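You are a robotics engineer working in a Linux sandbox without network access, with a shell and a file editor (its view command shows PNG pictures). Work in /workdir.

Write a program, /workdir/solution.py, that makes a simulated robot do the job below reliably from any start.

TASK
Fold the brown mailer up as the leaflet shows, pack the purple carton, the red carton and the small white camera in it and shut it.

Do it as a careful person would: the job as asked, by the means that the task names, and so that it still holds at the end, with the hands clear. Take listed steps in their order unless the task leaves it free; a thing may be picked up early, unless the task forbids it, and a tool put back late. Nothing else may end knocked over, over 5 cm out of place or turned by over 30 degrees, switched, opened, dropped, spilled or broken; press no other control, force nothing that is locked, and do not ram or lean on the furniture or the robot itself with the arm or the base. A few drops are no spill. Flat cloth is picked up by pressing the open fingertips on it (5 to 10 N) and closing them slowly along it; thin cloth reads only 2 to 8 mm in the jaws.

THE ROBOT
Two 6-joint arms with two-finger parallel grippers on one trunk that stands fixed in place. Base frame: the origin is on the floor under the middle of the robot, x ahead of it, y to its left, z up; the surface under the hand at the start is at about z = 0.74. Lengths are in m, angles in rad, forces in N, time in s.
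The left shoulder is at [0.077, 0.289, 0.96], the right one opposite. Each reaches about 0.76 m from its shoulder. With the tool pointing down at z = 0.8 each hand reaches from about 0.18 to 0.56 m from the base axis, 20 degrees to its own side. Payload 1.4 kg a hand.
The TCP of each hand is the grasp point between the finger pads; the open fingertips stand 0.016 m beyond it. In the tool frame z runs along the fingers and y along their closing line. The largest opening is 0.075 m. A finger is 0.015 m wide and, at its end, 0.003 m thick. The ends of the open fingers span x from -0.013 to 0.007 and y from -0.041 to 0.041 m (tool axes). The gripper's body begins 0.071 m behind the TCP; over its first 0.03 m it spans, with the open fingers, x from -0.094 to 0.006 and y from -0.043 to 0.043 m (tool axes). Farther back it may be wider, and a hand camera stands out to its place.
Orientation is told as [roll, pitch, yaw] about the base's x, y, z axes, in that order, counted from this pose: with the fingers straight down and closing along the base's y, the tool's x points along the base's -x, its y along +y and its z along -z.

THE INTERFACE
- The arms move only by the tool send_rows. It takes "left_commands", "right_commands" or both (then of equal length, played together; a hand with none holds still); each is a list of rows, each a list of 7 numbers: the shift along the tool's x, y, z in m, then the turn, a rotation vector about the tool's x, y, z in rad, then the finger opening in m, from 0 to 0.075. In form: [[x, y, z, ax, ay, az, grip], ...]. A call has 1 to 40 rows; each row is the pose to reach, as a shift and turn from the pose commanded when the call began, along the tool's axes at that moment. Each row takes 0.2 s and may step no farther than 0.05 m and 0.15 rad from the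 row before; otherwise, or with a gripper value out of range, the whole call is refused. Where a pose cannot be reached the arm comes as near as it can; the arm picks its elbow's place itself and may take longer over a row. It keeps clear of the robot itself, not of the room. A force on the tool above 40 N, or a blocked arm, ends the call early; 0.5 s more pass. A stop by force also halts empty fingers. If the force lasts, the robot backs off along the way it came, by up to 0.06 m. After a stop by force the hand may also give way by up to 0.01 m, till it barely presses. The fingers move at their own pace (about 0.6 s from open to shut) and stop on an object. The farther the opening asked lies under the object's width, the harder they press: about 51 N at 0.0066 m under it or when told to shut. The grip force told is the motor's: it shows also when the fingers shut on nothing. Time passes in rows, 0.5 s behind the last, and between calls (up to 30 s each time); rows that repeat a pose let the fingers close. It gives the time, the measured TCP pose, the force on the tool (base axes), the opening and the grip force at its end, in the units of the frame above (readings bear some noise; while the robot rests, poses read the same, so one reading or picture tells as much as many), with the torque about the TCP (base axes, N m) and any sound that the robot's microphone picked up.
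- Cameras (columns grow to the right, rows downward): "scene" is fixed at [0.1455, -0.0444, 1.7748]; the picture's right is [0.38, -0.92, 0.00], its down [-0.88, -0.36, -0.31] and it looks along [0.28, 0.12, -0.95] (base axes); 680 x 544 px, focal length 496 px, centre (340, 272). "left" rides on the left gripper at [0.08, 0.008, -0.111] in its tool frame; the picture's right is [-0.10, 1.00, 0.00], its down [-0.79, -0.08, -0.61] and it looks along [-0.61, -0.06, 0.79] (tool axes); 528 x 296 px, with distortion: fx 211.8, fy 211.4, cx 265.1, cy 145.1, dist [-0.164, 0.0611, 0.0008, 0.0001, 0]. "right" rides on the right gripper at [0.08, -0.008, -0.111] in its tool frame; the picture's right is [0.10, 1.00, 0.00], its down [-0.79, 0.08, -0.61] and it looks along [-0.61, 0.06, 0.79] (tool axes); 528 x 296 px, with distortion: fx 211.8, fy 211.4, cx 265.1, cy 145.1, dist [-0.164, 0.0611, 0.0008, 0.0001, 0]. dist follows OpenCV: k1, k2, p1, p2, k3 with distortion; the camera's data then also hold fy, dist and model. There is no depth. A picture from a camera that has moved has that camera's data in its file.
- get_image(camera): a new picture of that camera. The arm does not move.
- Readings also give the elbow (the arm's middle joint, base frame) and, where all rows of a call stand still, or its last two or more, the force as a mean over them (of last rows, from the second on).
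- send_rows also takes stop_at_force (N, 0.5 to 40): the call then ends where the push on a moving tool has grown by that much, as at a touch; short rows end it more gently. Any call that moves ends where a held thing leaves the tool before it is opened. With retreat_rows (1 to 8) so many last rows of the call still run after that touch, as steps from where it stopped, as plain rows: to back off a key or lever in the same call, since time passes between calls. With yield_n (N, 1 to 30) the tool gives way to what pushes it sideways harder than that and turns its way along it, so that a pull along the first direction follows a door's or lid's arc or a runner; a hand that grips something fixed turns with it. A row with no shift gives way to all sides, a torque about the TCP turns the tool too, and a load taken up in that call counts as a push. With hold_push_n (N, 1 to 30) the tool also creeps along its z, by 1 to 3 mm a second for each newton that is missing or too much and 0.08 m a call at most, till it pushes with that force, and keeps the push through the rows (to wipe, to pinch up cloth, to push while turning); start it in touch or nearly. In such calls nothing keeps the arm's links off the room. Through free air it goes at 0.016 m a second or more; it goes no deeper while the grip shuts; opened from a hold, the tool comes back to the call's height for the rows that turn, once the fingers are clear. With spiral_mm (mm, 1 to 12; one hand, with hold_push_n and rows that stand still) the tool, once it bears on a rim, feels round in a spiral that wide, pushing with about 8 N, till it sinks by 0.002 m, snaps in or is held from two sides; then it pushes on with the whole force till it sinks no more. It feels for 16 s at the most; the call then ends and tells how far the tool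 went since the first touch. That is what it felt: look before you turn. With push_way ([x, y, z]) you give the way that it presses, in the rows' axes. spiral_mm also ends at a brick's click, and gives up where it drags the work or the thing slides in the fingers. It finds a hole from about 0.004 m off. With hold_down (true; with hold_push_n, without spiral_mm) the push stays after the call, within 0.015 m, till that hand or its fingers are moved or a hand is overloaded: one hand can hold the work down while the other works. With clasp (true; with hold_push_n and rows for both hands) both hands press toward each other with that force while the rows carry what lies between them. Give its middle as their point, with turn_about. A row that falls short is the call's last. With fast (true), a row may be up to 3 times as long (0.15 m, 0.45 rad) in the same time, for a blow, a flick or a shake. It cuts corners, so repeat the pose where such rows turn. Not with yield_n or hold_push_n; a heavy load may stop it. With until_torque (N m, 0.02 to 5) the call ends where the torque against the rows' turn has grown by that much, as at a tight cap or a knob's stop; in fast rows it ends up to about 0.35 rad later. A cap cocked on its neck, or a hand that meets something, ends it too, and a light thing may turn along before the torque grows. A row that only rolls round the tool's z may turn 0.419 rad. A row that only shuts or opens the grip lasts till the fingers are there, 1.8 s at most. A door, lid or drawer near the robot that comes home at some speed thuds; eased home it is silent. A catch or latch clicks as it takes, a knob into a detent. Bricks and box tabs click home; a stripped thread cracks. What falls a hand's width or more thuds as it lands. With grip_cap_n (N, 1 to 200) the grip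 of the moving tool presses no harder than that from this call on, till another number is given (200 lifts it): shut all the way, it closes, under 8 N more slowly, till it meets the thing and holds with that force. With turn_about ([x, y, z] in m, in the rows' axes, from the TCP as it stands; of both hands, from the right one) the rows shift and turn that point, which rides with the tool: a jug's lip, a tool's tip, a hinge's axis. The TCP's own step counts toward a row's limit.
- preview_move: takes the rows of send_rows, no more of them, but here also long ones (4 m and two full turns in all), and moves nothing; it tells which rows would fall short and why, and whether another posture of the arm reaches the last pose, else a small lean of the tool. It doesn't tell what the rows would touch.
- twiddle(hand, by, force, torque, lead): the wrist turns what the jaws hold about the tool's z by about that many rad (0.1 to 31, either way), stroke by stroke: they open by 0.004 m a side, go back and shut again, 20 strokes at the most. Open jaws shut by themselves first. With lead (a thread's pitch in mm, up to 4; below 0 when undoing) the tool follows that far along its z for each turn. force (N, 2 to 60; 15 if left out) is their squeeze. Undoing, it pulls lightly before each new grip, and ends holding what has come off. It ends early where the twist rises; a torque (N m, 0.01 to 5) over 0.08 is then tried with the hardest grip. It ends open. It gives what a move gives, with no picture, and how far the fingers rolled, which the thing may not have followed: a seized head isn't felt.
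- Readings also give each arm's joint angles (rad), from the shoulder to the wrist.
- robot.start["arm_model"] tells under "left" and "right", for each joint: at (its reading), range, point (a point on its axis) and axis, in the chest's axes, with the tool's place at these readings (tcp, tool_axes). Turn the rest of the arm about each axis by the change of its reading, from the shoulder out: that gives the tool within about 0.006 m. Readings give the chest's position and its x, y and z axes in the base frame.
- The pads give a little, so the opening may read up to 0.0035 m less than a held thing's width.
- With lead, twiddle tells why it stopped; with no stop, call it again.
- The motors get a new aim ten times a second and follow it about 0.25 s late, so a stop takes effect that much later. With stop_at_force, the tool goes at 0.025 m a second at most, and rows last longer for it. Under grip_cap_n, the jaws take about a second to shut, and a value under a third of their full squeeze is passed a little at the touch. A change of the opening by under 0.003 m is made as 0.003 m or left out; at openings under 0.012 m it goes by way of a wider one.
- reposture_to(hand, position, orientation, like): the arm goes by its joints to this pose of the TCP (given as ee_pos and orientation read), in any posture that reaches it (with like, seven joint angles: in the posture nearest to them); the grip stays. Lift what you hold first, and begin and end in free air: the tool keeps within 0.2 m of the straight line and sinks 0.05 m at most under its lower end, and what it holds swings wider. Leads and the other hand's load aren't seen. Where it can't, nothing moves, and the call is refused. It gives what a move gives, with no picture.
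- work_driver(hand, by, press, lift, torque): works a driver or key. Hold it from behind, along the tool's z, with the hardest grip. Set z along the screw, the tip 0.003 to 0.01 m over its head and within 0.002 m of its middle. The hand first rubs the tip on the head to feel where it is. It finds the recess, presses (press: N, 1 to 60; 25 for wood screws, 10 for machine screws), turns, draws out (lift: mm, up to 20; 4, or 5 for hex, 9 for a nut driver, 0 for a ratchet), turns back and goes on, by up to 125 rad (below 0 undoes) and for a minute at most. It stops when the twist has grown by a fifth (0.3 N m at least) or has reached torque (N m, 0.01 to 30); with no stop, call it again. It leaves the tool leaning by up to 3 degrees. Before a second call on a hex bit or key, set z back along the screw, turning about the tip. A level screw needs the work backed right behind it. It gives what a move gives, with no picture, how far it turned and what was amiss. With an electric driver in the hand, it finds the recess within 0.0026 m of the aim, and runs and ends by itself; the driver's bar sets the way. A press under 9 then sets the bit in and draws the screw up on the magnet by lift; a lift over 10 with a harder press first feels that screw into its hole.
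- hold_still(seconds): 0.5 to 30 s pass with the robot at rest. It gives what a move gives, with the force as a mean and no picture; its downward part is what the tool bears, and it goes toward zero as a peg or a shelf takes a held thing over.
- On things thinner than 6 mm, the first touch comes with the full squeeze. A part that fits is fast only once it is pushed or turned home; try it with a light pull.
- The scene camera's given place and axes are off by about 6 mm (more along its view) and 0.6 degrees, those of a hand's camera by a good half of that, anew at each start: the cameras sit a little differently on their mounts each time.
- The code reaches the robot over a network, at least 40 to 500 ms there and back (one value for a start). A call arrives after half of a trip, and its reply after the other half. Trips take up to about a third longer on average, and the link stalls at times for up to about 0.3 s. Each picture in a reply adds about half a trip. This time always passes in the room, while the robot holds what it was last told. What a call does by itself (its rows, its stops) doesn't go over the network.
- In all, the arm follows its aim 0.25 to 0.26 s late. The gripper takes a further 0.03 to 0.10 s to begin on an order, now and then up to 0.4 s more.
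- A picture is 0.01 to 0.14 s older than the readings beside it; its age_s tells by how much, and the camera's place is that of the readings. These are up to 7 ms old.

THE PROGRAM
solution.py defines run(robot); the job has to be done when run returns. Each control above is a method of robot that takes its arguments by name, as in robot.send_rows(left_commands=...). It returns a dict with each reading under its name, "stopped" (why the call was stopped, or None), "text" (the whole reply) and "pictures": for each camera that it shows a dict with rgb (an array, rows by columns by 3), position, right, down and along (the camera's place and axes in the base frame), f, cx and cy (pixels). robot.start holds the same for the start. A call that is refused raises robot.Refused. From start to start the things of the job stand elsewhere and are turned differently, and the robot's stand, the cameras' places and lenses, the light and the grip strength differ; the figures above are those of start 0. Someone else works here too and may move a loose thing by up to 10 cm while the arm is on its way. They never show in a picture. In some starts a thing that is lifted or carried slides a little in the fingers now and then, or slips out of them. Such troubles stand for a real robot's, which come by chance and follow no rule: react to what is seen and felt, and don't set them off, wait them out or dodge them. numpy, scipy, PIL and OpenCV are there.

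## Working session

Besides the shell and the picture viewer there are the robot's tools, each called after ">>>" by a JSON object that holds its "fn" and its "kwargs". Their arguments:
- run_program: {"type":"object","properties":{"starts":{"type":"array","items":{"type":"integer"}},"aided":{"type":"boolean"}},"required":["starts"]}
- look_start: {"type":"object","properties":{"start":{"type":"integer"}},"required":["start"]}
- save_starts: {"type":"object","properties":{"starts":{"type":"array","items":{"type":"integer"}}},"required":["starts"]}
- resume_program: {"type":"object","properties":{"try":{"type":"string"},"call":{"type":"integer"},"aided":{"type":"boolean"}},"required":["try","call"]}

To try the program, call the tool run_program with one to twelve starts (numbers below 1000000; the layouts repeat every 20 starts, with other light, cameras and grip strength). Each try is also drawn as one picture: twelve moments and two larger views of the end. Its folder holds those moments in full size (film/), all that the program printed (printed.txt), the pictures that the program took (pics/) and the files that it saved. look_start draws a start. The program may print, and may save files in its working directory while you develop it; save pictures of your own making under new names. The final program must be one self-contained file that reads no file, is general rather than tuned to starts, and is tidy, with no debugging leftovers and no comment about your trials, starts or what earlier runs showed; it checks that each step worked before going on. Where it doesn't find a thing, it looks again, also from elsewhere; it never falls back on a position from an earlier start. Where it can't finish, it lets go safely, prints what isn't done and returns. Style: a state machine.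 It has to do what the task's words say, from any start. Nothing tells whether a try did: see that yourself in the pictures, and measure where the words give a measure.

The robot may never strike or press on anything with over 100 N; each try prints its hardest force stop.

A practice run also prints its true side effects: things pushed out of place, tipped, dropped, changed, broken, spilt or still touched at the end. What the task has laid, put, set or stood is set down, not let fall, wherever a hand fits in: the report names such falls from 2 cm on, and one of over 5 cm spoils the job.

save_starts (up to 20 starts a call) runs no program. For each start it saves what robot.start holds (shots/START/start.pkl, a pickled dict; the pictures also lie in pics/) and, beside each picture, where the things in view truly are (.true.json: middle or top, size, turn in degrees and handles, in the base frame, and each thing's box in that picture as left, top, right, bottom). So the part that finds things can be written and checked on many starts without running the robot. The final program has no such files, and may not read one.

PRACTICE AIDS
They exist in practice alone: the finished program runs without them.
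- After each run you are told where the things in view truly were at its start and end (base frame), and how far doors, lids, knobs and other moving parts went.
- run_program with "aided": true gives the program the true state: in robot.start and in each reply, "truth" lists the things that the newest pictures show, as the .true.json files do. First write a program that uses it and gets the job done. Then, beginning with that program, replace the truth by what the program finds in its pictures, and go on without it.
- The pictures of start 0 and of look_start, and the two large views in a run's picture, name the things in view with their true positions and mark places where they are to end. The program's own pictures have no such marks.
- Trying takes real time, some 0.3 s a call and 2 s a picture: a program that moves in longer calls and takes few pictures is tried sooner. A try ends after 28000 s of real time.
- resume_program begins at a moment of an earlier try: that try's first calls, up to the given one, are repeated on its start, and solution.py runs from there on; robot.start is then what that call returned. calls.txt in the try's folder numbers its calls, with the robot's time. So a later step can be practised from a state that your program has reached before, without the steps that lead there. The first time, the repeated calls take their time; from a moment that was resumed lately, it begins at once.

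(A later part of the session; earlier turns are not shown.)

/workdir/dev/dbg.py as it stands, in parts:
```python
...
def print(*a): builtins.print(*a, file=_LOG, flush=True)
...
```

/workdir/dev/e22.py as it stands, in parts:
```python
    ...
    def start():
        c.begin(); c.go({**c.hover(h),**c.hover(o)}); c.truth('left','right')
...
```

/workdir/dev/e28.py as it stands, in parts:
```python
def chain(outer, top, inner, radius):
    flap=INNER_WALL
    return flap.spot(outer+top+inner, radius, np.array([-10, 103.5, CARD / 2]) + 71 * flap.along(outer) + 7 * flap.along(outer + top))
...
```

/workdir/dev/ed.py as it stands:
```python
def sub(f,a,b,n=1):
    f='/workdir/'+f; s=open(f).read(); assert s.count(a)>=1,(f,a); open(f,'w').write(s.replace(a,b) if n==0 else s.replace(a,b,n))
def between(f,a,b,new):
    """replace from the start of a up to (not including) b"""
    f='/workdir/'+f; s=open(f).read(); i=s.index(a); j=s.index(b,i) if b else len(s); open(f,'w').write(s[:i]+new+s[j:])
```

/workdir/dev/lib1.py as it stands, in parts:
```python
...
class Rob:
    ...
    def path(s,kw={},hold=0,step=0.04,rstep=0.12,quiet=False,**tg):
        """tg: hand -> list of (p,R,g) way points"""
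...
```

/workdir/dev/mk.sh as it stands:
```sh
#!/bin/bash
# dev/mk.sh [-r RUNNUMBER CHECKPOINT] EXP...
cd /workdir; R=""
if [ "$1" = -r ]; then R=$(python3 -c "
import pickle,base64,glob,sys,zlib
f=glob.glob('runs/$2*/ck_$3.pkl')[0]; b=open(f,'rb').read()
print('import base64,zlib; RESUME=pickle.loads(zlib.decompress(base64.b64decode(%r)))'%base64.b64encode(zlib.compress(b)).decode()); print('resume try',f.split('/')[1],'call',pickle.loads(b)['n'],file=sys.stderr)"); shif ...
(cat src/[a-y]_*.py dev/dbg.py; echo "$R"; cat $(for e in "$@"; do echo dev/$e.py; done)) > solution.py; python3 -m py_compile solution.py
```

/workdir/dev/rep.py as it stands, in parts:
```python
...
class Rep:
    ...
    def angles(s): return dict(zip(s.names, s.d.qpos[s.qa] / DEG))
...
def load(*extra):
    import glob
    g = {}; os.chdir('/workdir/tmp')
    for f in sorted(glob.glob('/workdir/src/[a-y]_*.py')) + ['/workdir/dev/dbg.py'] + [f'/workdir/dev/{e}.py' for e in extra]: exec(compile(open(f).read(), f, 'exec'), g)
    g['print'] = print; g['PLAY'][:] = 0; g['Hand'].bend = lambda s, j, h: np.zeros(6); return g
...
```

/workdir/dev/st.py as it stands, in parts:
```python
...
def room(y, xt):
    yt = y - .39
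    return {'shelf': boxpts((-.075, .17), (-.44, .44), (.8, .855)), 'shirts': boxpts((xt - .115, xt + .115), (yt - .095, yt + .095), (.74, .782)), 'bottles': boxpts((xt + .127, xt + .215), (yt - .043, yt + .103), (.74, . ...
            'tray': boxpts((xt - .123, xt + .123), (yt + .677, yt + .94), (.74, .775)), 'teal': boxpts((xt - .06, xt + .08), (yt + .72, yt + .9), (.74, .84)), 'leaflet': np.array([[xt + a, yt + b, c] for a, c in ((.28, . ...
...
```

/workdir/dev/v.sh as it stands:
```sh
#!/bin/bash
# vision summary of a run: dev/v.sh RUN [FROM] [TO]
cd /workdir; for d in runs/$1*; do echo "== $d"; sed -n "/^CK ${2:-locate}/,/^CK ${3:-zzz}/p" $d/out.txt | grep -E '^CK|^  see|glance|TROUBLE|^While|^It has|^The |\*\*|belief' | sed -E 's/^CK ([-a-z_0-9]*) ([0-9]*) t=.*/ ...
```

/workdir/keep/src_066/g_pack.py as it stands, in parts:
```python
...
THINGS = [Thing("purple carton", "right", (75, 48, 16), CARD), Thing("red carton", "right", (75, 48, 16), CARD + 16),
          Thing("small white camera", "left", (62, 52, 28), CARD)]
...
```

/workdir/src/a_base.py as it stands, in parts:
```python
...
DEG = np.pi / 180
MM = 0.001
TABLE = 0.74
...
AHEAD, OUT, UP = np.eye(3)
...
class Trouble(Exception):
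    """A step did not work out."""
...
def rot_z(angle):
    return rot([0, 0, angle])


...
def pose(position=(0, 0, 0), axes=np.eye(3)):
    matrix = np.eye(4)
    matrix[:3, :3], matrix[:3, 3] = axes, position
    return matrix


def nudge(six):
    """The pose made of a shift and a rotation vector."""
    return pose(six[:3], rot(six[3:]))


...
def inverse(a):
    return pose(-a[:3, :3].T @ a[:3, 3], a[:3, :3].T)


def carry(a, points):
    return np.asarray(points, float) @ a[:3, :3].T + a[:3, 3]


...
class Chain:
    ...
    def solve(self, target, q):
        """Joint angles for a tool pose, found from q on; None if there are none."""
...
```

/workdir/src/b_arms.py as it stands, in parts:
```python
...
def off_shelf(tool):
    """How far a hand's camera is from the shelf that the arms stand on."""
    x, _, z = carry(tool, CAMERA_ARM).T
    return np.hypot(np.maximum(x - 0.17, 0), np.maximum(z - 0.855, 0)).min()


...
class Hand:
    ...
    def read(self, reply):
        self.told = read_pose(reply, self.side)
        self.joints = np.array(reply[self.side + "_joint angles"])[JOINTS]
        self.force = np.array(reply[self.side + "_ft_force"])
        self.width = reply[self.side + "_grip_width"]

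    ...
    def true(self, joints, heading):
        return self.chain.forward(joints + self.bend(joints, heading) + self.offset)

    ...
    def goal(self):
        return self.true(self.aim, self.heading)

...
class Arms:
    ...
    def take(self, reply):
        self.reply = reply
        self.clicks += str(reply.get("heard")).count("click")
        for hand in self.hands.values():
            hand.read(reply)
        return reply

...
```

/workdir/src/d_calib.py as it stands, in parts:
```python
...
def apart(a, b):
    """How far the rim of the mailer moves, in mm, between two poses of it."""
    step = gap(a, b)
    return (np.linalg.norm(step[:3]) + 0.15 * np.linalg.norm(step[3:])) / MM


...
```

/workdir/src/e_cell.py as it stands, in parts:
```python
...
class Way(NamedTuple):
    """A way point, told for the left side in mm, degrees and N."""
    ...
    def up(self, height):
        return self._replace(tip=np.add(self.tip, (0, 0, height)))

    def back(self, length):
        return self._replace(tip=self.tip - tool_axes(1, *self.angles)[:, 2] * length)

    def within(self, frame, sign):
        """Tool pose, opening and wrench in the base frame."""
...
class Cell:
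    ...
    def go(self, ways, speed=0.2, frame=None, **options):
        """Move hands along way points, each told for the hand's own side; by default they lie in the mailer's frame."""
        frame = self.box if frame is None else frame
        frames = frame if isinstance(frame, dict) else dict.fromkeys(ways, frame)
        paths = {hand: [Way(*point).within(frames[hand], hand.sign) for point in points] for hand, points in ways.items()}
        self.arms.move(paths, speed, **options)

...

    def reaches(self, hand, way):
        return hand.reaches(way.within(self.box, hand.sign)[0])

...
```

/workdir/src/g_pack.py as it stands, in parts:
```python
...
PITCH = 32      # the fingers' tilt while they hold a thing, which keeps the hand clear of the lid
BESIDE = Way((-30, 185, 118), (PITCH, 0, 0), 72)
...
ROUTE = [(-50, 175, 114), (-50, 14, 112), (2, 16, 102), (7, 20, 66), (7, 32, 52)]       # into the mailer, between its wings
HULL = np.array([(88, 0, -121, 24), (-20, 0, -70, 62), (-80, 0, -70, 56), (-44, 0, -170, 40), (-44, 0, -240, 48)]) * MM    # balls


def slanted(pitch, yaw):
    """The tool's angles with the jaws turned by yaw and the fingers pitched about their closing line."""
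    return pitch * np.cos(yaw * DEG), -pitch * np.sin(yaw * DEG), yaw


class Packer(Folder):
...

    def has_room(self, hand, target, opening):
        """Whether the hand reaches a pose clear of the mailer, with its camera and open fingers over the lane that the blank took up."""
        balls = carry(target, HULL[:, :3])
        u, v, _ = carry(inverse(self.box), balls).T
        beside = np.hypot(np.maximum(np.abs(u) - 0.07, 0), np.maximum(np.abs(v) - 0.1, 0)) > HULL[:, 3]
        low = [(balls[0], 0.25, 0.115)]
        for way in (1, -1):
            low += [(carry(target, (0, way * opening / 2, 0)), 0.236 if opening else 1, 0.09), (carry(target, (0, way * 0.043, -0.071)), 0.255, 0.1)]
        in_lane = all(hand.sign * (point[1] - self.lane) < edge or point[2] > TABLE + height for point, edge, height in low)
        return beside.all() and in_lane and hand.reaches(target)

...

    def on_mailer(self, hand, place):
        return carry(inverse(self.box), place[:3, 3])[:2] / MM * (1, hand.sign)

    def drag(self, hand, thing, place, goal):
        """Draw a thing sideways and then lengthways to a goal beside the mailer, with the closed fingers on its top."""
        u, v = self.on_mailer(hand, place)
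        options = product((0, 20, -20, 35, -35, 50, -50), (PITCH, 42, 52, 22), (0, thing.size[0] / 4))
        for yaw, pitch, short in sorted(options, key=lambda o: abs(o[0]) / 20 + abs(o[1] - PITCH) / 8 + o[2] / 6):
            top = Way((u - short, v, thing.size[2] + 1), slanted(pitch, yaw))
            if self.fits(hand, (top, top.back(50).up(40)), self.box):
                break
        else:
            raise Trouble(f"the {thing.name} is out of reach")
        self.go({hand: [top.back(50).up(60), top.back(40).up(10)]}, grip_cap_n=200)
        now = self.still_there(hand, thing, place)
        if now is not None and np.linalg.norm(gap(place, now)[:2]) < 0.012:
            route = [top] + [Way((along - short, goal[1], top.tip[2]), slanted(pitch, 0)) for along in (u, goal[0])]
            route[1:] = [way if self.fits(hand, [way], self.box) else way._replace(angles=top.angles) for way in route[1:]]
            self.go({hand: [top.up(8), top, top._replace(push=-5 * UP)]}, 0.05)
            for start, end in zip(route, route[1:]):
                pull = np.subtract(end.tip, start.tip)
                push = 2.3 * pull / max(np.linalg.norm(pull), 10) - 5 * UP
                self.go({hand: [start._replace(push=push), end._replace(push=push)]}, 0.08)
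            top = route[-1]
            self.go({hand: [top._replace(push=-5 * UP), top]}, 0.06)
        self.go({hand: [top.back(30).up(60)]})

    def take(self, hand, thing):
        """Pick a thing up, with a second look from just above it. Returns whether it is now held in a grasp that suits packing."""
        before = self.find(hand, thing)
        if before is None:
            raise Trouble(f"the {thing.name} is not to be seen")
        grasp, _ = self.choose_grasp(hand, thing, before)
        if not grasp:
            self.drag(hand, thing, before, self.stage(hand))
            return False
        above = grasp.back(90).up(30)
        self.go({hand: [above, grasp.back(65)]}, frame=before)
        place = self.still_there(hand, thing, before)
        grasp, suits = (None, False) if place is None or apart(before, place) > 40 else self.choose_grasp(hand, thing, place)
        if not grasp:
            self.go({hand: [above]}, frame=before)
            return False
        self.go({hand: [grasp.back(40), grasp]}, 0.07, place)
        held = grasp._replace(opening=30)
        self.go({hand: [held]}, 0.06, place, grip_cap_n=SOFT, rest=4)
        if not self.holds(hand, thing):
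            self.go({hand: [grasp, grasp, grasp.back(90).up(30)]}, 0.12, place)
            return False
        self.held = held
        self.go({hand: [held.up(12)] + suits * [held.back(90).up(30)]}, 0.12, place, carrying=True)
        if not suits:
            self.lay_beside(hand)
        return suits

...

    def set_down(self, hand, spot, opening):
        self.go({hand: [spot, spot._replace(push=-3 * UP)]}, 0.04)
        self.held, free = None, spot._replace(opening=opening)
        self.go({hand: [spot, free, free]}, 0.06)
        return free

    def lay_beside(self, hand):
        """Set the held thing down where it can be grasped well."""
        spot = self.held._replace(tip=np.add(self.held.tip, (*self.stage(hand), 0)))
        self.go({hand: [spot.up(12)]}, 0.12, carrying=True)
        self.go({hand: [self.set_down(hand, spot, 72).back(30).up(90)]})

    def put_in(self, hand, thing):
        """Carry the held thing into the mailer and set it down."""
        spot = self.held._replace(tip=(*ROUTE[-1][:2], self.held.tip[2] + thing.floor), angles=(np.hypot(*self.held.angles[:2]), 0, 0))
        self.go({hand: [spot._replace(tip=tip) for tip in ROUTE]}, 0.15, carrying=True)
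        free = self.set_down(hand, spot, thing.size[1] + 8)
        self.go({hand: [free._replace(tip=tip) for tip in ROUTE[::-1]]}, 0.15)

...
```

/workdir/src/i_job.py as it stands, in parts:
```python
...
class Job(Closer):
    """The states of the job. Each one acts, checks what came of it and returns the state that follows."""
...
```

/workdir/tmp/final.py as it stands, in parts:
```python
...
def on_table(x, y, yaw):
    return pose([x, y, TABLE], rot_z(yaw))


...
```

```bash
cd /workdir && grep -n -i "finger\|mesh" dev/rep.py | cut -c1-260 | head -14; python3 - <<'E'
import json,glob
f=glob.glob('shots/2/pics/*scene*.true.json')[0]; T=json.load(open(f)); T=T if isinstance(T,list) else T.get('things',T)
for t in T:
    if 'centre' in t and not t['name'].startswith('brown mailer '): print(t['name'],[round(x,3) for x in t['centre']],t.get('size'),t.get('yaw'))
E
```

```text
26:        s.my = {}; s.meshes = {}; s.col = {}; s.ch = {h: Chain(ST['arm_model'][h], np.array([0, 0, .96])) for h in SIDES}
28:            s.meshes[name] = np.array(pts); s.col[name] = col; return f'<geom name="{name}" type="mesh" mesh="{name}" {extra}/>'
62:        ms = ''.join(f'<mesh name="{n}" vertex="{S(p)}"/>' for n, p in s.meshes.items())
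71:        s.y0 = 19 * DEG; s.u = np.zeros(12); s.cons = {}; s.gaps = {}; s.peak = np.zeros((2, len(s.names))); s.latched = set(); s.frames = []; s.hull = {n: ConvexHull(p) for n, p in s.meshes.items()}
78:            L, R, T = [[n for n in s.meshes if f(n)] for f in (lambda n: n[0] == 'L', lambda n: n[0] == 'R', lambda n: n in ('shelf', 'shirts', 'bottles', 'tray', 'teal', 'leaflet'))]
98:        b = (d or s.d).body(s.m.geom(n).bodyid[0]); return s.meshes[n] @ b.xmat.reshape(3, 3).T + b.xpos
148:        c = s.base()[:3, 3] * [1, 1, 0] + [0, 0, TABLE] + at; im = np.full((size, size, 3), 245, np.uint8); zb = np.full((size, size), 1e9); X, Y = np.meshgrid(np.arange(size), np.arange(size))
149:        for n, p in s.meshes.items():
brown mailer [0.278, 0.034, 0.741] [0.206, 0.123, 0.003] -96.0
purple carton [0.461, -0.183, 0.748] [0.048, 0.075, 0.016] -97.0
red carton [0.568, -0.168, 0.748] [0.048, 0.075, 0.016] -104.0
small white camera [0.47, 0.239, 0.754] [0.052, 0.062, 0.028] -75.0
folded red t-shirt [0.303, -0.358, 0.771] [0.189, 0.229, 0.021] -89.0
folded yellow t-shirt [0.301, -0.355, 0.75] [0.189, 0.229, 0.021] -91.0
travel bottle [0.445, -0.386, 0.782] [0.029, 0.029, 0.084] -90.0
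travel bottle [0.445, -0.328, 0.782] [0.029, 0.029, 0.084] -65.0
travel bottle [0.503, -0.386, 0.782] [0.029, 0.029, 0.084] -65.0
```

```bash
cd /workdir && sed -n 29,60p dev/rep.py | cut -c1-330
```

```text
        def panel(n):
            par, pt, ax, o = PANELS[n]; o = o.copy(); c = o.mean(0)
            if n == 'front': o = o[[0, 1, 2, -1]]
            if par: o[:2] += np.cross(ax, [0, 0, 1])[:2] * -.0004
            L = np.linalg.norm(o[1] - o[0]); kk = k * L; s.my[n] = k * L
            j = '<freejoint name="box"/>' if not par else f'<joint name="{n}" pos="{S(pt)}" axis="{S(ax)}" stiffness="{kk}" frictionloss="{kk * .1}" damping="{kk * .02}" armature="1e-4" range="-2.0 {2.44 if n in ("front", "back") else 3.1}" solreffriction=".004 1" solimpfriction=".999 .9999 .001"/>'
            g = geom(n, [[*p, z] for p in o for z in (0, CARD * MM)], (110, 160, 205), f'density="190" friction="{muc}" contype="2" conaffinity="7"')
            return f'<body name="{n}">{j}{g}' + ''.join(panel(m) for m in PANELS if PANELS[m][0] == n) + '</body>'
        def arm(h):
            ch = s.ch[h]; x = ''; T = ch.tool; P = ch.points; A = ch.axes; rob = 'contype="4" conaffinity="7" mass="0" friction=".65" priority="2"'; c = h[0].upper()
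            for i, m in enumerate((.5, 1.2, 1., .45, .4, .7)):
                com = (P[i] + P[i + 1]) / 2 if i < 5 else carry(T, [-.03, 0, -.1])
                x += f'<body name="{h}{i}" gravcomp="1"><inertial pos="{S(com)}" mass="{m}" diaginertia="{S([m * .002] * 3)}"/><joint name="{h}{i}" pos="{S(P[i])}" axis="{S(A[i])}" armature="{.03 if i < 3 else .004}" frictionloss="{KP[i] * FR[i]}" solreffriction=".004 1" solimpfriction=".999 .9999 .001"/>'
                if i == 2: x += geom(c + 'fore', cyl((P[2] + P[3]) / 2 + [0, 0, .03], P[3] - P[2], .035, .13), (230, 230, 230), rob)
                if i == 3: x += geom(c + 'j4', cyl(P[3], A[3], .032, .035), (90, 90, 90), rob) + geom(c + 'j5', cyl(P[4] + unit(P[4] - P[5]) * [1, 1, 0] * .03, A[4], .03, .03), (90, 90, 90), rob)
            for n, p in BODY.items(): x += geom(c + n, carry(T, p * MM), (70, 70, 70), rob)
            for sg in (1, -1):
                x += f'<body name="{h}f{sg}" gravcomp="1"><inertial pos="{S(T[:3, 3])}" mass=".05" diaginertia="1e-5 1e-5 1e-5"/><joint name="{h}f{sg}" type="slide" axis="{S(T[:3, 1] * sg)}" range="0 .0375" armature=".3" damping="60"/>'
                x += ''.join(geom(f'{c}{"tip" if i == 0 else "fin"}{"+" if sg * SIDES[h] > 0 else "-"}', carry(T, p * [1, sg, 1] * MM), (60, 60, 60) if i else (40, 40, 120), rob) for i, p in enumerate(FING)) + '</body>'
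            return x + '</body>' * 6
        st = 'contype="1" conaffinity="6"'
        w = f'<geom name="table" type="plane" size="2 2 .1" pos="0 0 .74" friction="{mu}" priority="1" {st}/>' + geom('shelf', boxpts((-.075, .17), (-.44, .44), (.8, .855)), (120, 120, 120), st)
        w += geom('shirts', boxpts((xt - .115, xt + .115), (yt - .095, yt + .095), (.74, .782)), (60, 60, 200), st) + geom('bottles', boxpts((xt + .127, xt + .215), (yt - .043, yt + .103), (.74, .824)), (90, 160, 90), st)
        w += geom('tray', boxpts((xt - .123, xt + .123), (yt + .677, yt + .94), (.74, .775)), (40, 80, 120), st) + geom('teal', boxpts((xt - .06, xt + .08), (yt + .72, yt + .9), (.74, .84)), (130, 130, 20), st)
        if 0: w += geom('leaflet', np.array([[xt + a, yt + b, c] for a, c in ((.28, .74), (.43, .995), (.43, .74)) for b in (.51, .94)]), (220, 220, 220), st)
        for n, (p, sz) in (items or {}).items():
            w += f'<body name="{n}" pos="{S([p[0], p[1], TABLE + sz[2] / 2])}" euler="0 0 {p[2]}"><freejoint/>' + geom(n, boxpts(*[(-a / 2, a / 2) for a in sz]), (160, 60, 160), 'contype="2" conaffinity="7" mass=".04" friction=".5"') + '</body>'
        w += panel('base') + arm('left') + arm('right')
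        act = ''.join(f'<position joint="{h}{i}" kp="{KP[i]}" kv="{KP[i] * .07}"/>' for h in SIDES for i in range(6)) + ''.join(f'<position joint="{h}f1" kp="15000" forcerange="-100 100"/>' for h in SIDES)
        eq = ''.join(f'<joint joint1="{h}f1" joint2="{h}f-1" solref=".004 1" solimp=".99 .999 .001"/>' for h in SIDES)
        ex = ''.join(f'<exclude body1="{h}{a}" body2="{h}{b}"/>' for h in SIDES for a, b in [(2, 5), (3, 5), ('f1', 'f-1'), (3, 'f1'), (3, 'f-1')])
        ex += ''.join(f'<exclude body1="base" body2="{h} {e} ear"/>' for h in SIDES for e in ('front', 'back') if not earbase)
```

```bash
cd /workdir && grep -n "^FING\|^BODY" dev/*.py | cut -c1-700
```

```text
dev/rep.py:16:FING = [np.array(fsec(16, -5) + fsec(0, -12)), np.array(fsec(0, -12) + fsec(-8, -27) + fsec(-38, -55) + fsec(-58, -94) + fsec(-68, -94))]
dev/rep.py:17:BODY = {'rail': boxpts((-94, 6), (-43, 43), (-85, -70)), 'cyl': cyl((-44, 0, -141), (0, 0, 1), 31, 56), 'cam': boxpts((72, 102), (-20, 20), (-136, -106)), 'brk': boxpts((-14, 80), (-12, 12), (-140, -125))}
```

```bash
cd /workdir && cp src/g_pack.py keep/g_pack_ctx17.py && python3 - <<'E'
import sys; sys.path.insert(0,'dev')
from ed import *
f='src/g_pack.py'
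between(f,'HULL = np.array','def slanted','''
# In mm: boxes round the open mailer's walls, wings and lid; how near the lane's middle other things stand, and how tall they are.
BULK = np.array([[(-64, -105, 0), (64, 105, 75)], [(-2, -100, 0), (66, 100, 188)], [(55, -92, 0), (95, 92, 260)]])
LANE_EDGE, CLUTTER = 265, 86
# Balls that fill out a finger and the rest of a hand: x, y, z in the tool's frame and radius.
FINGER = np.array([(0, 2, 10, 5), (0, 7, -25, 7), (-35, 7, -25, 7), (-4, 12, -58, 12), (-44, 12, -58, 12), (-84, 12, -62, 12)])
PALM = np.array([*product((-82, -44, -6), (-30, 30), [-85], [14]),
                 (88, 0, -121, 24), (40, 0, -132, 14), (-44, 0, -120, 33), (-44, 0, -170, 40), (-44, 0, -240, 48)])


''')
sub(f,'''def slanted(pitch, yaw):
    """The tool's angles with the jaws turned by yaw and the fingers pitched about their closing line."""
    return pitch * np.cos(yaw * DEG), -pitch * np.sin(yaw * DEG), yaw''','''def slanted(pitch, yaw, inward=0):
    """The tool's angles with the jaws turned by yaw and the fingers pitched about their closing line."""
    return pitch * np.cos(yaw * DEG), inward - pitch * np.sin(yaw * DEG), yaw''')
between(f,'    def has_room','    def on_mailer','''    def crowding(self, hand, ways, frame):
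        """By how many mm, all told, a hand comes too near the mailer and what stands beside the lane that the blank took up."""
        total = 0
        for way in ways:
            target, opening, _ = way.within(frame, hand.sign)
            finger = FINGER + (0, opening / MM / 2, 0, 0)
            balls = np.vstack([PALM, finger, finger * (1, -1, 1, 1)])
            centres = carry(target, balls[:, :3] * MM)
            local = carry(inverse(self.box), centres)[:, None] / MM
            to_mailer = np.linalg.norm(local - np.clip(local, BULK[:, 0], BULK[:, 1]), axis=-1).min(axis=1)
            to_clutter = np.maximum(LANE_EDGE - hand.sign * (centres[:, 1] - self.lane) / MM, (centres[:, 2] - TABLE) / MM - CLUTTER)
            total += np.maximum(balls[:, 3] + 3 - [to_mailer, to_clutter], 0).sum()
        return total

    def fits(self, hand, ways, frame):
        return not self.crowding(hand, ways, frame) and all(self.reaches(hand, way, frame) for way in ways)

    def choose_grasp(self, hand, thing, place):
        """The best grasp for which there is room, if there is one, and whether it suits packing."""
        suiting = list(product((0, 8, -8), (PITCH, PITCH + 6)))
        others = product((0, 8, -8, 16, -16), (PITCH, 38, 26, 20, 12, 4, 46))
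        for skew, pitch in suiting + sorted(others, key=lambda o: abs(o[0]) + abs(o[1] - PITCH) / 2):
            grasp = Way((0, 0, 2 + thing.size[2] / 4), slanted(pitch, skew), thing.size[1] + 22)
            if self.fits(hand, (grasp, grasp.back(30), grasp.back(65), grasp.back(90).up(30)), place):
                return grasp, (skew, pitch) in suiting
        return None, False

    def stage(self, hand, thing, axes, ways=()):
        """A place beside the mailer where a thing that is turned like these axes can be grasped, and where the ways have room."""
        v = (BULK[0, 1, 1] + LANE_EDGE + hand.sign * (self.lane - self.box[1, 3]) / MM) / 2
        places = [pose(carry(self.box, (u * MM, hand.sign * v * MM, 0)), axes) for u in (60, 25, -10, -45, -80)]
        return next((place for place in places if self.fits(hand, ways, place) and all(
            self.choose_grasp(hand, thing, place @ pose(axes=rot_z(turn * DEG)))[0] for turn in (-8, 8))), places[2])

''')
between(f,'    def drag','        self.go({hand: [top.back(50).up(60)','''    def fingertip(self, hand, *tips):
        """The closed fingers at the first of these points that is well within reach, turned so that they have room."""
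        options = [(Way(tip, slanted(pitch, yaw, inward)), 3 * rank + abs(pitch - PITCH) / 8 + abs(yaw) / 20 + abs(inward) / 12)
                   for (rank, tip), pitch, yaw, inward in product(enumerate(tips), range(12, 53, 10), range(-54, 55, 18), range(-14, 29, 14))]
        for way, _ in sorted(options, key=lambda o: o[1] + self.crowding(hand, (o[0], o[0].back(40).up(10)), self.box)):
            if self.reaches(hand, way) and self.reaches(hand, way.back(50).up(60)):
                return way
        raise Trouble("a thing lies out of reach")

    def drag(self, hand, thing, place, goal):
        """Draw a thing sideways and then lengthways to a goal beside the mailer, with the closed fingers on its top."""
        (u, v), height = self.on_mailer(hand, place), thing.size[2] + 1
        top = self.fingertip(hand, (u, v, height), (u - thing.size[0] / 4, v, height))
''')
between(f,'            route = [top] + [Way','            self.go({hand: [top.up(8)','''            route = [top] + [self.fingertip(hand, (along - u + top.tip[0], goal[1], height)) for along in (u, goal[0])]
''')
sub(f,'self.drag(hand, thing, before, self.stage(hand))','self.drag(hand, thing, before, self.on_mailer(hand, self.stage(hand, thing, before[:3, :3])))')
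sub(f,'            self.lay_beside(hand)\n        return suits','            self.lay_beside(hand, thing)\n        return suits')
between(f,'    def lay_beside','    def put_in','''    def lay_beside(self, hand, thing):
        """Set the held thing down, square to the mailer, where it can be grasped well."""
        spot = self.held._replace(angles=(np.hypot(*self.held.angles[:2]), 0, 0))
        free = spot._replace(opening=thing.size[1] + 16)
        place = self.stage(hand, thing, self.box[:3, :3], (free, free.back(30).up(90)))
        self.go({hand: [spot.up(12)]}, 0.12, place, carrying=True)
        self.set_down(hand, spot, free, place)
        self.go({hand: [free.back(30).up(90)]}, frame=place)

''')
between(f,'    def set_down','    def lay_beside','''    def set_down(self, hand, spot, free, frame):
        self.go({hand: [spot, spot._replace(push=-3 * UP)]}, 0.04, frame)
        self.held = None
        self.go({hand: [spot, free, free]}, 0.06, frame)

''')
sub(f,'''        free = self.set_down(hand, spot, thing.size[1] + 8)
''','''        free = spot._replace(opening=thing.size[1] + 8)
        self.set_down(hand, spot, free, self.box)
''')
sub(f,'            self.lay_beside(hand)\n        self.held = None','            self.lay_beside(hand, thing)\n        self.held = None')
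sub('src/e_cell.py','''    def reaches(self, hand, way):
        return hand.reaches(way.within(self.box, hand.sign)[0])''','''    def reaches(self, hand, way, frame=None):
        return hand.reaches(way.within(self.box if frame is None else frame, hand.sign)[0])''')
E
cat > dev/pk.py <<'E'
import sys,glob,pickle,time
exec(''.join(open(f).read() for f in sorted(glob.glob('src/*.py'))))
class R: start=pickle.load(open('shots/0/start.pkl','rb')); Refused=Exception
J=Job(R)
def setup(lane,bx=.423,dy=0):
    J.lane=lane; J.box=on_table(bx,np.clip(-.005,lane-.02,lane+.02)+dy,0)
    for h in J.both:
        q=h.chain.solve(BESIDE.within(J.box,h.sign)[0],h.aim); h.aim=q
def at(h,u,v,yaw): return J.box@pose((u*MM,h.sign*v*MM,0),rot_z(h.sign*yaw*DEG))
E
cat > tmp/t.py <<'E'
exec(open('dev/pk.py').read())
t0=time.time()
for lane in (-.05,.02,.125):
    setup(lane)
    for h,th in ((J.right,THINGS[0]),(J.left,THINGS[2])):
        out=[]
        for yaw in (-85,-70,-55,-40,-25,-12,0,12,25,40,55,70,85):
            p=J.stage(h,th,rot_z(h.sign*yaw*DEG)); g,s=J.choose_grasp(h,th,p); u,v=J.on_mailer(h,p)
            out.append(f"{yaw}:u{u:.0f}"+(f"p{np.hypot(*g.angles[:2]):.0f}s{g.angles[2]}{'*'*s}" if g else 'NONE'))
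        print(lane,h.side,'v%.0f'%v,' '.join(out))
print(time.time()-t0)
E
python3 tmp/t.py
```

```text
-0.05 right v195 -85:u60p12s0 -70:u60p12s0 -55:u60p12s8 -40:u60p12s0 -25:u60p32s8* -12:u60p32s0* 0:u60p32s0* 12:u60p32s0* 25:u60p32s0* 40:u60p20s0 55:u25p20s0 70:u25p20s-8 85:u-10p20s-8
-0.05 left v175 -85:u-10p12s8 -70:u-10p12s0 -55:u-45p12s0 -40:u-45p12s0 -25:u60p20s8 -12:u60p32s8* 0:u60p32s0* 12:u60p32s-8* 25:u60p32s-16 40:u25p12s8 55:u25p12s0 70:u-10p12s0 85:u-10p12s-8
0.02 right v175 -85:u-10p12s8 -70:u-10p12s0 -55:u-45p12s0 -40:u-45p12s0 -25:u60p26s8 -12:u60p32s8* 0:u60p32s0* 12:u60p32s-8* 25:u60p20s-8 40:u-10p26s0 55:u-10p26s-16 70:u-45p32s0* 85:u-45p20s-8
0.02 left v195 -85:u60p12s0 -70:u60p12s0 -55:u60p12s16 -40:u60p12s0 -25:u60p32s8* -12:u60p32s0* 0:u60p32s0* 12:u60p32s0* 25:u60p32s0* 40:u60p20s0 55:u25p20s0 70:u25p20s-8 85:u-10p20s-8
0.125 right v175 -85:u-10p12s8 -70:u-10p12s0 -55:u-45p12s0 -40:u-45p12s0 -25:u60p26s8 -12:u60p32s8* 0:u60p32s0* 12:u60p32s-8* 25:u60p20s-8 40:u-10p26s0 55:u-45p26s0 70:u-45p26s-8 85:u-10NONE
0.125 left v195 -85:u60p12s0 -70:u60p12s0 -55:u60p12s16 -40:u60p12s0 -25:u60p32s8* -12:u60p32s0* 0:u60p32s0* 12:u60p32s0* 25:u60p32s0* 40:u60p20s0 55:u25p20s0 70:u25p20s-8 85:u-10p20s-8
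3.952100992202759
```

```bash
cd /workdir && cat > dev/pk2.py <<'E'
exec(open('dev/pk.py').read())
from multiprocessing import Pool
class W:
    def __init__(s,t,o): s.t,s.o=t,o
    def within(s,f,sg): return s.t,s.o,None
def clear(J,hand,t,o):
    finger = FINGER + (0, o / MM / 2, 0, 0); balls = np.vstack([PALM, finger, finger * (1, -1, 1, 1)]); c = carry(t, balls[:, :3] * MM)
    l = carry(inverse(J.box), c)[:, None] / MM
    return (np.linalg.norm(l - np.clip(l, BULK[:, 0], BULK[:, 1]), axis=-1).min(axis=1)-balls[:,3]).min(), (np.maximum(LANE_EDGE - hand.sign * (c[:, 1] - J.lane) / MM, (c[:, 2] - TABLE) / MM - CLUTTER)-balls[:,3]).min()
def trial(seed):
    r=np.random.default_rng(seed); lane=r.uniform(-.055,.135); setup(lane,r.uniform(.41,.43),r.normal(0,.004)); k=r.integers(3); th=THINGS[k]; h=J.arms.hands[th.side]
    u=r.uniform(*[(30,155),(145,250),(5,180)][k]); v=r.uniform(170,250)+h.sign*(lane-J.box[1,3])/MM; yaw=r.normal(0,20)
    if r.random()<.5: a=r.uniform(0,6.3); d=r.uniform(40,100); u+=d*np.cos(a); v+=d*np.sin(a)
    if u<115: v=max(v,135+abs(yaw)/3)
    st=dict(p=at(h,u,v,yaw)); log=[]; worst=[99,99,'','']
    def play(plans,opts):
        for hh,pl in plans.items():
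            for s in pl:
                a,b=clear(J,hh,hh.true(s.aim,s.heading),max(s.grip,th.size[1]*MM if J.held else 0))
                if a<worst[0]: worst[0]=a; worst[2]=st['who']
                if b<worst[1]: worst[1]=b; worst[3]=st['who']
            hh.command,hh.aim,hh.heading,hh.grip,hh.push,_=pl[-1]; hh.width=th.size[1]*MM
        return None,None
    J.arms.play=play; J.held=None
    def go(*a,**k): f=sys._getframe(1); st['who']=f.f_code.co_name+str(f.f_lineno%100); Job.go(J,*a,**k)
    J.go=go; J.glance=lambda *a:(st['p'],1)
    def drag(hand,thing,place,goal):
        Job.drag(J,hand,thing,place,goal); st['p']=at(h,goal[0]+r.normal(0,3),goal[1]+r.normal(-1,2),yaw+r.normal(0,8)); log.append('D%.0f'%goal[0])
    def sd(hand,spot,free,frame): Job.set_down(J,hand,spot,free,frame); st['p']=frame@nudge(r.normal(0,1,6)*[.002,.002,0,0,0,.03]); log.append('L')
    J.drag=drag; J.set_down=sd; ok=False
    try:
        for i in range(8):
            J.go({h:[BESIDE]})
            if J.take(h,th): ok=True; break
        if ok: J.go({h:[J.held._replace(tip=ROUTE[0])]})
    except Trouble as e: log.append(st['who']+str(e)[:30])
    return ok,len(log),f"{seed} lane{lane:.2f} {th.name[:3]} u{u:.0f} v{v:.0f} y{yaw:.0f} {' '.join(log)} m{worst[0]:.0f}{worst[2]} c{worst[1]:.0f}{worst[3]}",worst,v-h.sign*(lane-J.box[1,3])/MM
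if __name__=='__main__':
    with Pool() as P: res=P.map(trial,range(int(sys.argv[1])))
    print('ok',sum(r[0] for r in res),Counter(r[1] for r in res))
    for r in [r for r in res if not r[0] or r[1]>2 or r[3][0]<-1 or (r[3][1]<-1 and r[4]<245)][:22]: print(r[2])
E
nproc; OMP_NUM_THREADS=1 timeout 550 python3 dev/pk2.py 200
```

```text
2
ok 200 Counter({1: 111, 0: 46, 2: 42, 3: 1})
3 lane-0.04 sma u18 v148 y-40 D-45 L m-9lay_beside21 c10take95
21 lane0.09 red u289 v202 y-16 D60 L m-2drag66 c9take95
79 lane0.12 pur u102 v209 y-36 D-45 L m-4lay_beside21 c6drag74
97 lane0.07 red u116 v273 y-10 D60 m-8drag70 c-33drag70
113 lane-0.04 red u272 v293 y50 D60 L m-30drag66 c-9drag70
136 lane-0.03 pur u174 v315 y-26 D60 m-21drag66 c-26drag70
140 lane0.07 pur u154 v276 y-17 D60 L m-3drag66 c-39drag70
142 lane-0.05 red u186 v316 y-26 D60 L m-20drag66 c-34drag70
158 lane0.13 pur u123 v223 y25 D-10 D-10 L m3take95 c6take95
166 lane0.08 red u193 v291 y-10 D60 L m-8drag66 c-43drag70
199 lane0.07 red u167 v271 y-1 D60 m-7drag66 c-34drag70
```

```bash
cd /workdir && cat src/*.py | awk '/def drag/{f=1} f&&NR%100>=60&&NR%100<=80{print NR%100": "$0} /def take\(self, hand/{f=0}' | cut -c1-150
```

```text
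62:     def drag(self, hand, thing, place, goal):
63:         """Draw a thing sideways and then lengthways to a goal beside the mailer, with the closed fingers on its top."""
64:         (u, v), height = self.on_mailer(hand, place), thing.size[2] + 1
65:         top = self.fingertip(hand, (u, v, height), (u - thing.size[0] / 4, v, height))
66:         self.go({hand: [top.back(50).up(60), top.back(40).up(10)]}, grip_cap_n=200)
67:         now = self.still_there(hand, thing, place)
68:         if now is not None and np.linalg.norm(gap(place, now)[:2]) < 0.012:
69:             route = [top] + [self.fingertip(hand, (along - u + top.tip[0], goal[1], height)) for along in (u, goal[0])]
70:             self.go({hand: [top.up(8), top, top._replace(push=-5 * UP)]}, 0.05)
71:             for start, end in zip(route, route[1:]):
72:                 pull = np.subtract(end.tip, start.tip)
73:                 push = 2.3 * pull / max(np.linalg.norm(pull), 10) - 5 * UP
74:                 self.go({hand: [start._replace(push=push), end._replace(push=push)]}, 0.08)
75:             top = route[-1]
76:             self.go({hand: [top._replace(push=-5 * UP), top]}, 0.06)
77:         self.go({hand: [top.back(30).up(60)]})
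78: 
79:     def take(self, hand, thing):
```

```bash
cd /workdir && python3 - <<'E'
import sys; sys.path.insert(0,'dev')
from ed import *
f='src/g_pack.py'
sub(f,'''            total += np.maximum(balls[:, 3] + 3 - [to_mailer, to_clutter], 0).sum()
''','''            total += (4, 1) @ np.maximum(balls[:, 3] + 3 - [to_mailer, to_clutter], 0).sum(axis=1) + 4 * max(10 - off_shelf(target) / MM, 0)
''')
sub(f,'''"""By how many mm, all told, a hand comes too near the mailer and what stands beside the lane that the blank took up."""''',
 '''"""How much too near a hand comes to the mailer, to the shelf and to what may stand beside the lane that the blank took up."""''')
between(f,'    def stage','    def on_mailer','''    def stage(self, hand, thing, now, ways=()):
        """The nearest place beside the mailer where a thing, turned as it is now, can be grasped well and the ways have room."""

        def drawbacks(place):
            choices = [self.choose_grasp(hand, thing, place @ pose(axes=rot_z(turn * DEG))) for turn in (-8, 8)]
            return not self.fits(hand, ways, place), [grasp for grasp, _ in choices].count(None), not all(suits for _, suits in choices), apart(now, place)

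        v = (BULK[0, 1, 1] + LANE_EDGE + hand.sign * (self.lane - self.box[1, 3]) / MM) / 2
        return min((pose(carry(self.box, (u * MM, hand.sign * v * MM, 0)), now[:3, :3]) for u in (60, 25, -10, -45)), key=drawbacks)

''')
sub(f,'self.stage(hand, thing, before[:3, :3])','self.stage(hand, thing, before)')
sub(f,'self.stage(hand, thing, self.box[:3, :3], (free','self.stage(hand, thing, pose(hand.pose[:3, 3], self.box[:3, :3]), (free')
sub(f,'(o[0], o[0].back(40).up(10))','(o[0], o[0].back(40).up(60))')
sub(f,'self.reaches(hand, way.back(50).up(60))','self.reaches(hand, way.back(40).up(60))')
sub(f,'[top.back(50).up(60), top.back(40).up(10)]','[top.back(40).up(60), top.back(40).up(10)]')
E
sed -i 's/hh.width=th.size\[1\]\*MM/hh.width=th.size[1]*MM; hh.joints=hh.aim/' dev/pk2.py; grep -n -A4 "^def apart" src/*.py; OMP_NUM_THREADS=1 timeout 570 python3 dev/pk2.py 240
```

```text
src/d_calib.py:185:def apart(a, b):
src/d_calib.py-186-    """How far the rim of the mailer moves, in mm, between two poses of it."""
src/d_calib.py-187-    step = gap(a, b)
src/d_calib.py-188-    return (np.linalg.norm(step[:3]) + 0.15 * np.linalg.norm(step[3:])) / MM
src/d_calib.py-189-
ok 240 Counter({1: 139, 0: 57, 2: 42, 3: 2})
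3 lane-0.04 sma u18 v148 y-40 D-45 L m-3lay_beside24 c10take98
21 lane0.09 red u289 v202 y-16 D60 L m-2drag69 c9take98
30 lane-0.01 red u166 v285 y-19 D60 m-11drag69 c-22drag73
79 lane0.12 pur u102 v209 y-36 D-45 L m-2lay_beside24 c6drag77
113 lane-0.04 red u272 v293 y50 D-10 m-2take92 c-11drag73
136 lane-0.03 pur u174 v315 y-26 D60 m-7drag69 c-27drag73
158 lane0.13 pur u123 v223 y25 D-10 D-10 L m3take98 c6take98
166 lane0.08 red u193 v291 y-10 D60 L m-8drag69 c-43drag73
181 lane0.09 red u198 v233 y-4 D60 m-6drag73 c2drag73
199 lane0.07 red u167 v271 y-1 D60 m-3drag69 c-34drag73
208 lane0.13 pur u146 v208 y15 D60 D-10 D-10 m6take98 c6drag77
221 lane0.03 pur u133 v264 y6 D60 m-7drag69 c-25drag73
233 lane-0.04 sma u48 v270 y-4 D60 m-20drag69 c-33drag73
```

```bash
cd /workdir; dev/mk.sh -r 092_start28 pick_r2 go
```

```text
resume try 092_start28 call 405
```

>>> {"fn": "resume_program", "kwargs": {"try": "092_start28", "call": 405, "aided": true}}

```text
start 28: the program ran to its end; ended at 991 s after 110 calls; force stops 0; side effects: none; picture: runs/093_start28/film.png
truly, at the start (base frame, m): brown mailer middle [0.334, 0.05, 0.741], turned -90.0 degrees; purple carton middle [0.536, -0.157, 0.748], turned -86.0 degrees; brown mailer inside top [0.338, 0.05, 0.743], turned -90.0 degrees; red carton middle [0.661, -0.133, 0.748], turned -118.0 degrees; small white camera middle [0.477, 0.287, 0.754], turned -95.0 degrees; folded red t-shirt middle [0.353, -0.308, 0.771], turned -89.0 degrees; brown mailer left outer wall middle [0.333, 0.189, 0.741], turned to 0.0 degrees (shut 90.0, open 0.0); brown mailer left front ear middle [0.237, 0.177, 0.741], turned to -0.0 degrees (shut 90.0, open 0.0); brown mailer left wall top middle [0.333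, 0.228, 0.741], turned to 0.0 degrees (shut 90.0, open 0.0); folded yellow t-shirt middle [0.351, -0.305, 0.75], turned -91.0 degrees; travel bottle middle [0.495, -0.336, 0.782], turned -90.0 degrees; brown mailer left inner wall middle [0.332, 0.266, 0.741], turned to 0.0 degrees (shut 90.0, open 0.0); brown mailer front wall middle [0.237, 0.049, 0.741], turned to 0.0 degrees (shut 90.0, open 0.0); brown mailer left back ear middle [0.429, 0.178, 0.741], turned to 0.0 degrees (shut 90.0, open 0.0); travel bottle middle [0.553, -0.336, 0.782], turned -65.0 degrees; travel bottle middle [0.495, -0.278, 0.782], turned -65.0 degrees
truly, at the end (base frame, m): brown mailer right wall top middle [0.398, -0.113, 0.813], turned to 88.9 degrees (shut 90.0, open 0.0); brown mailer left wall top middle [0.407, 0.088, 0.813], turned to 87.6 degrees (shut 90.0, open 0.0); brown mailer right outer wall middle [0.398, -0.116, 0.777], turned to 89.6 degrees (shut 90.0, open 0.0); brown mailer right lid wing middle [0.4, -0.104, 0.784], turned to 91.1 degrees (shut 90.0, open 0.0); brown mailer left outer wall middle [0.407, 0.091, 0.777], turned to 89.6 degrees (shut 90.0, open 0.0); brown mailer left lid wing middle [0.408, 0.079, 0.784], turned to 91.8 degrees (shut 90.0, open 0.0); brown mailer right inner wall middle [0.398, -0.109, 0.778], turned to 90.5 degrees (shut 90.0, open 0.0); brown mailer left inner wall middle [0.407, 0.084, 0.778], turned to 91.8 degrees (shut 90.0, open 0.0); brown mailer lid middle [0.403, -0.012, 0.81], turned to 91.2 degrees (shut 90.0, open 0.0); folded red t-shirt middle [0.353, -0.308, 0.771], turned -89.0 degrees; brown mailer front wall middle [0.341, -0.01, 0.777], turned to 89.3 degrees (shut 90.0, open 0.0); brown mailer tuck flap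 middle [0.344, -0.01, 0.776], turned to 88.4 degrees (shut 90.0, open 0.0); travel bottle middle [0.495, -0.22, 0.782], turned -115.0 degrees; folded yellow t-shirt middle [0.351, -0.305, 0.75], turned -91.0 degrees; travel bottle middle [0.495, -0.278, 0.782], turned -65.0 degrees; brown mailer back wall middle [0.463, -0.015, 0.777], turned to 91.0 degrees (shut 90.0, open 0.0)
truly, parts that move: brown mailer left outer wall turns from 90 (shut) to 0 (open) degrees: 0 at the start, -0.3 to 90.4 on the way, 89.6 at the end; brown mailer left front ear turns from 90 (shut) to 0 (open) degrees: -0 at the start, -13.2 to 165 on the way, 89.6 at the end; brown mailer left wall top turns from 90 (shut) to 0 (open) degrees: 0 at the start, -0.5 to 91.5 on the way, 87.6 at the end; brown mailer left inner wall turns from 90 (shut) to 0 (open) degrees: 0 at the start, 0 to 114.9 on the way, 91.8 at the end; brown mailer front wall turns from 90 (shut) to 0 (open) degrees: 0 at the start, 0 to 141.3 on the way, 89.3 at the end; brown mailer left back ear turns from 90 (shut) to 0 (open) degrees: 0 at the start, 0 to 172 on the way, 89.7 at the end; brown mailer right wall top turns from 90 (shut) to 0 (open) degrees: 0 at the start, -3.1 to 98 on the way, 88.9 at the end; brown mailer right outer wall turns from 90 (shut) to 0 (open) degrees: 0 at the start, 0 to 90.4 on the way, 89.6 at the end
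END inspect
```

```bash
cd /workdir && dev/v.sh 093 pick_r2 | cut -c1-1500; dev/mk.sh go
```

```text
== runs/093_start28
pick_r2@407  red q83 [244 172] e[4 -2 0]  red q83 [245 168] e[3 1 3]  red q82 [245 168] e[3 1 3] pick_r2-1@420  red q71 [55 180] e[6 -4 1]  red q88 [52 178] e[3 -2 -1]  red q91 [50 177] e[1 -2 -2] place_r2@430 m8 [0 1 0] m6 [1 -2 -0] count_in_r2@439 pick_r1@442  sma q78 [77 251] e[0 1 -2]  sma q91 [75 253] e[-1 3 1]  sma q91 [75 253] e[-1 3 1] pick_l1@453  sma q77 [64 198] e[3 1 0]  sma q97 [61 198] e[-1 2 1] place_l1@461 m1 [1 -2 -1] m6 [1 1 1] count_in_l1@470 centre_l@473 m9 [1 0 1] centre_r@485 shut_r@485 inspect_l@509 lid:90/91 m10 [1 -1 1] The mailer is folded up, packed and shut.
```

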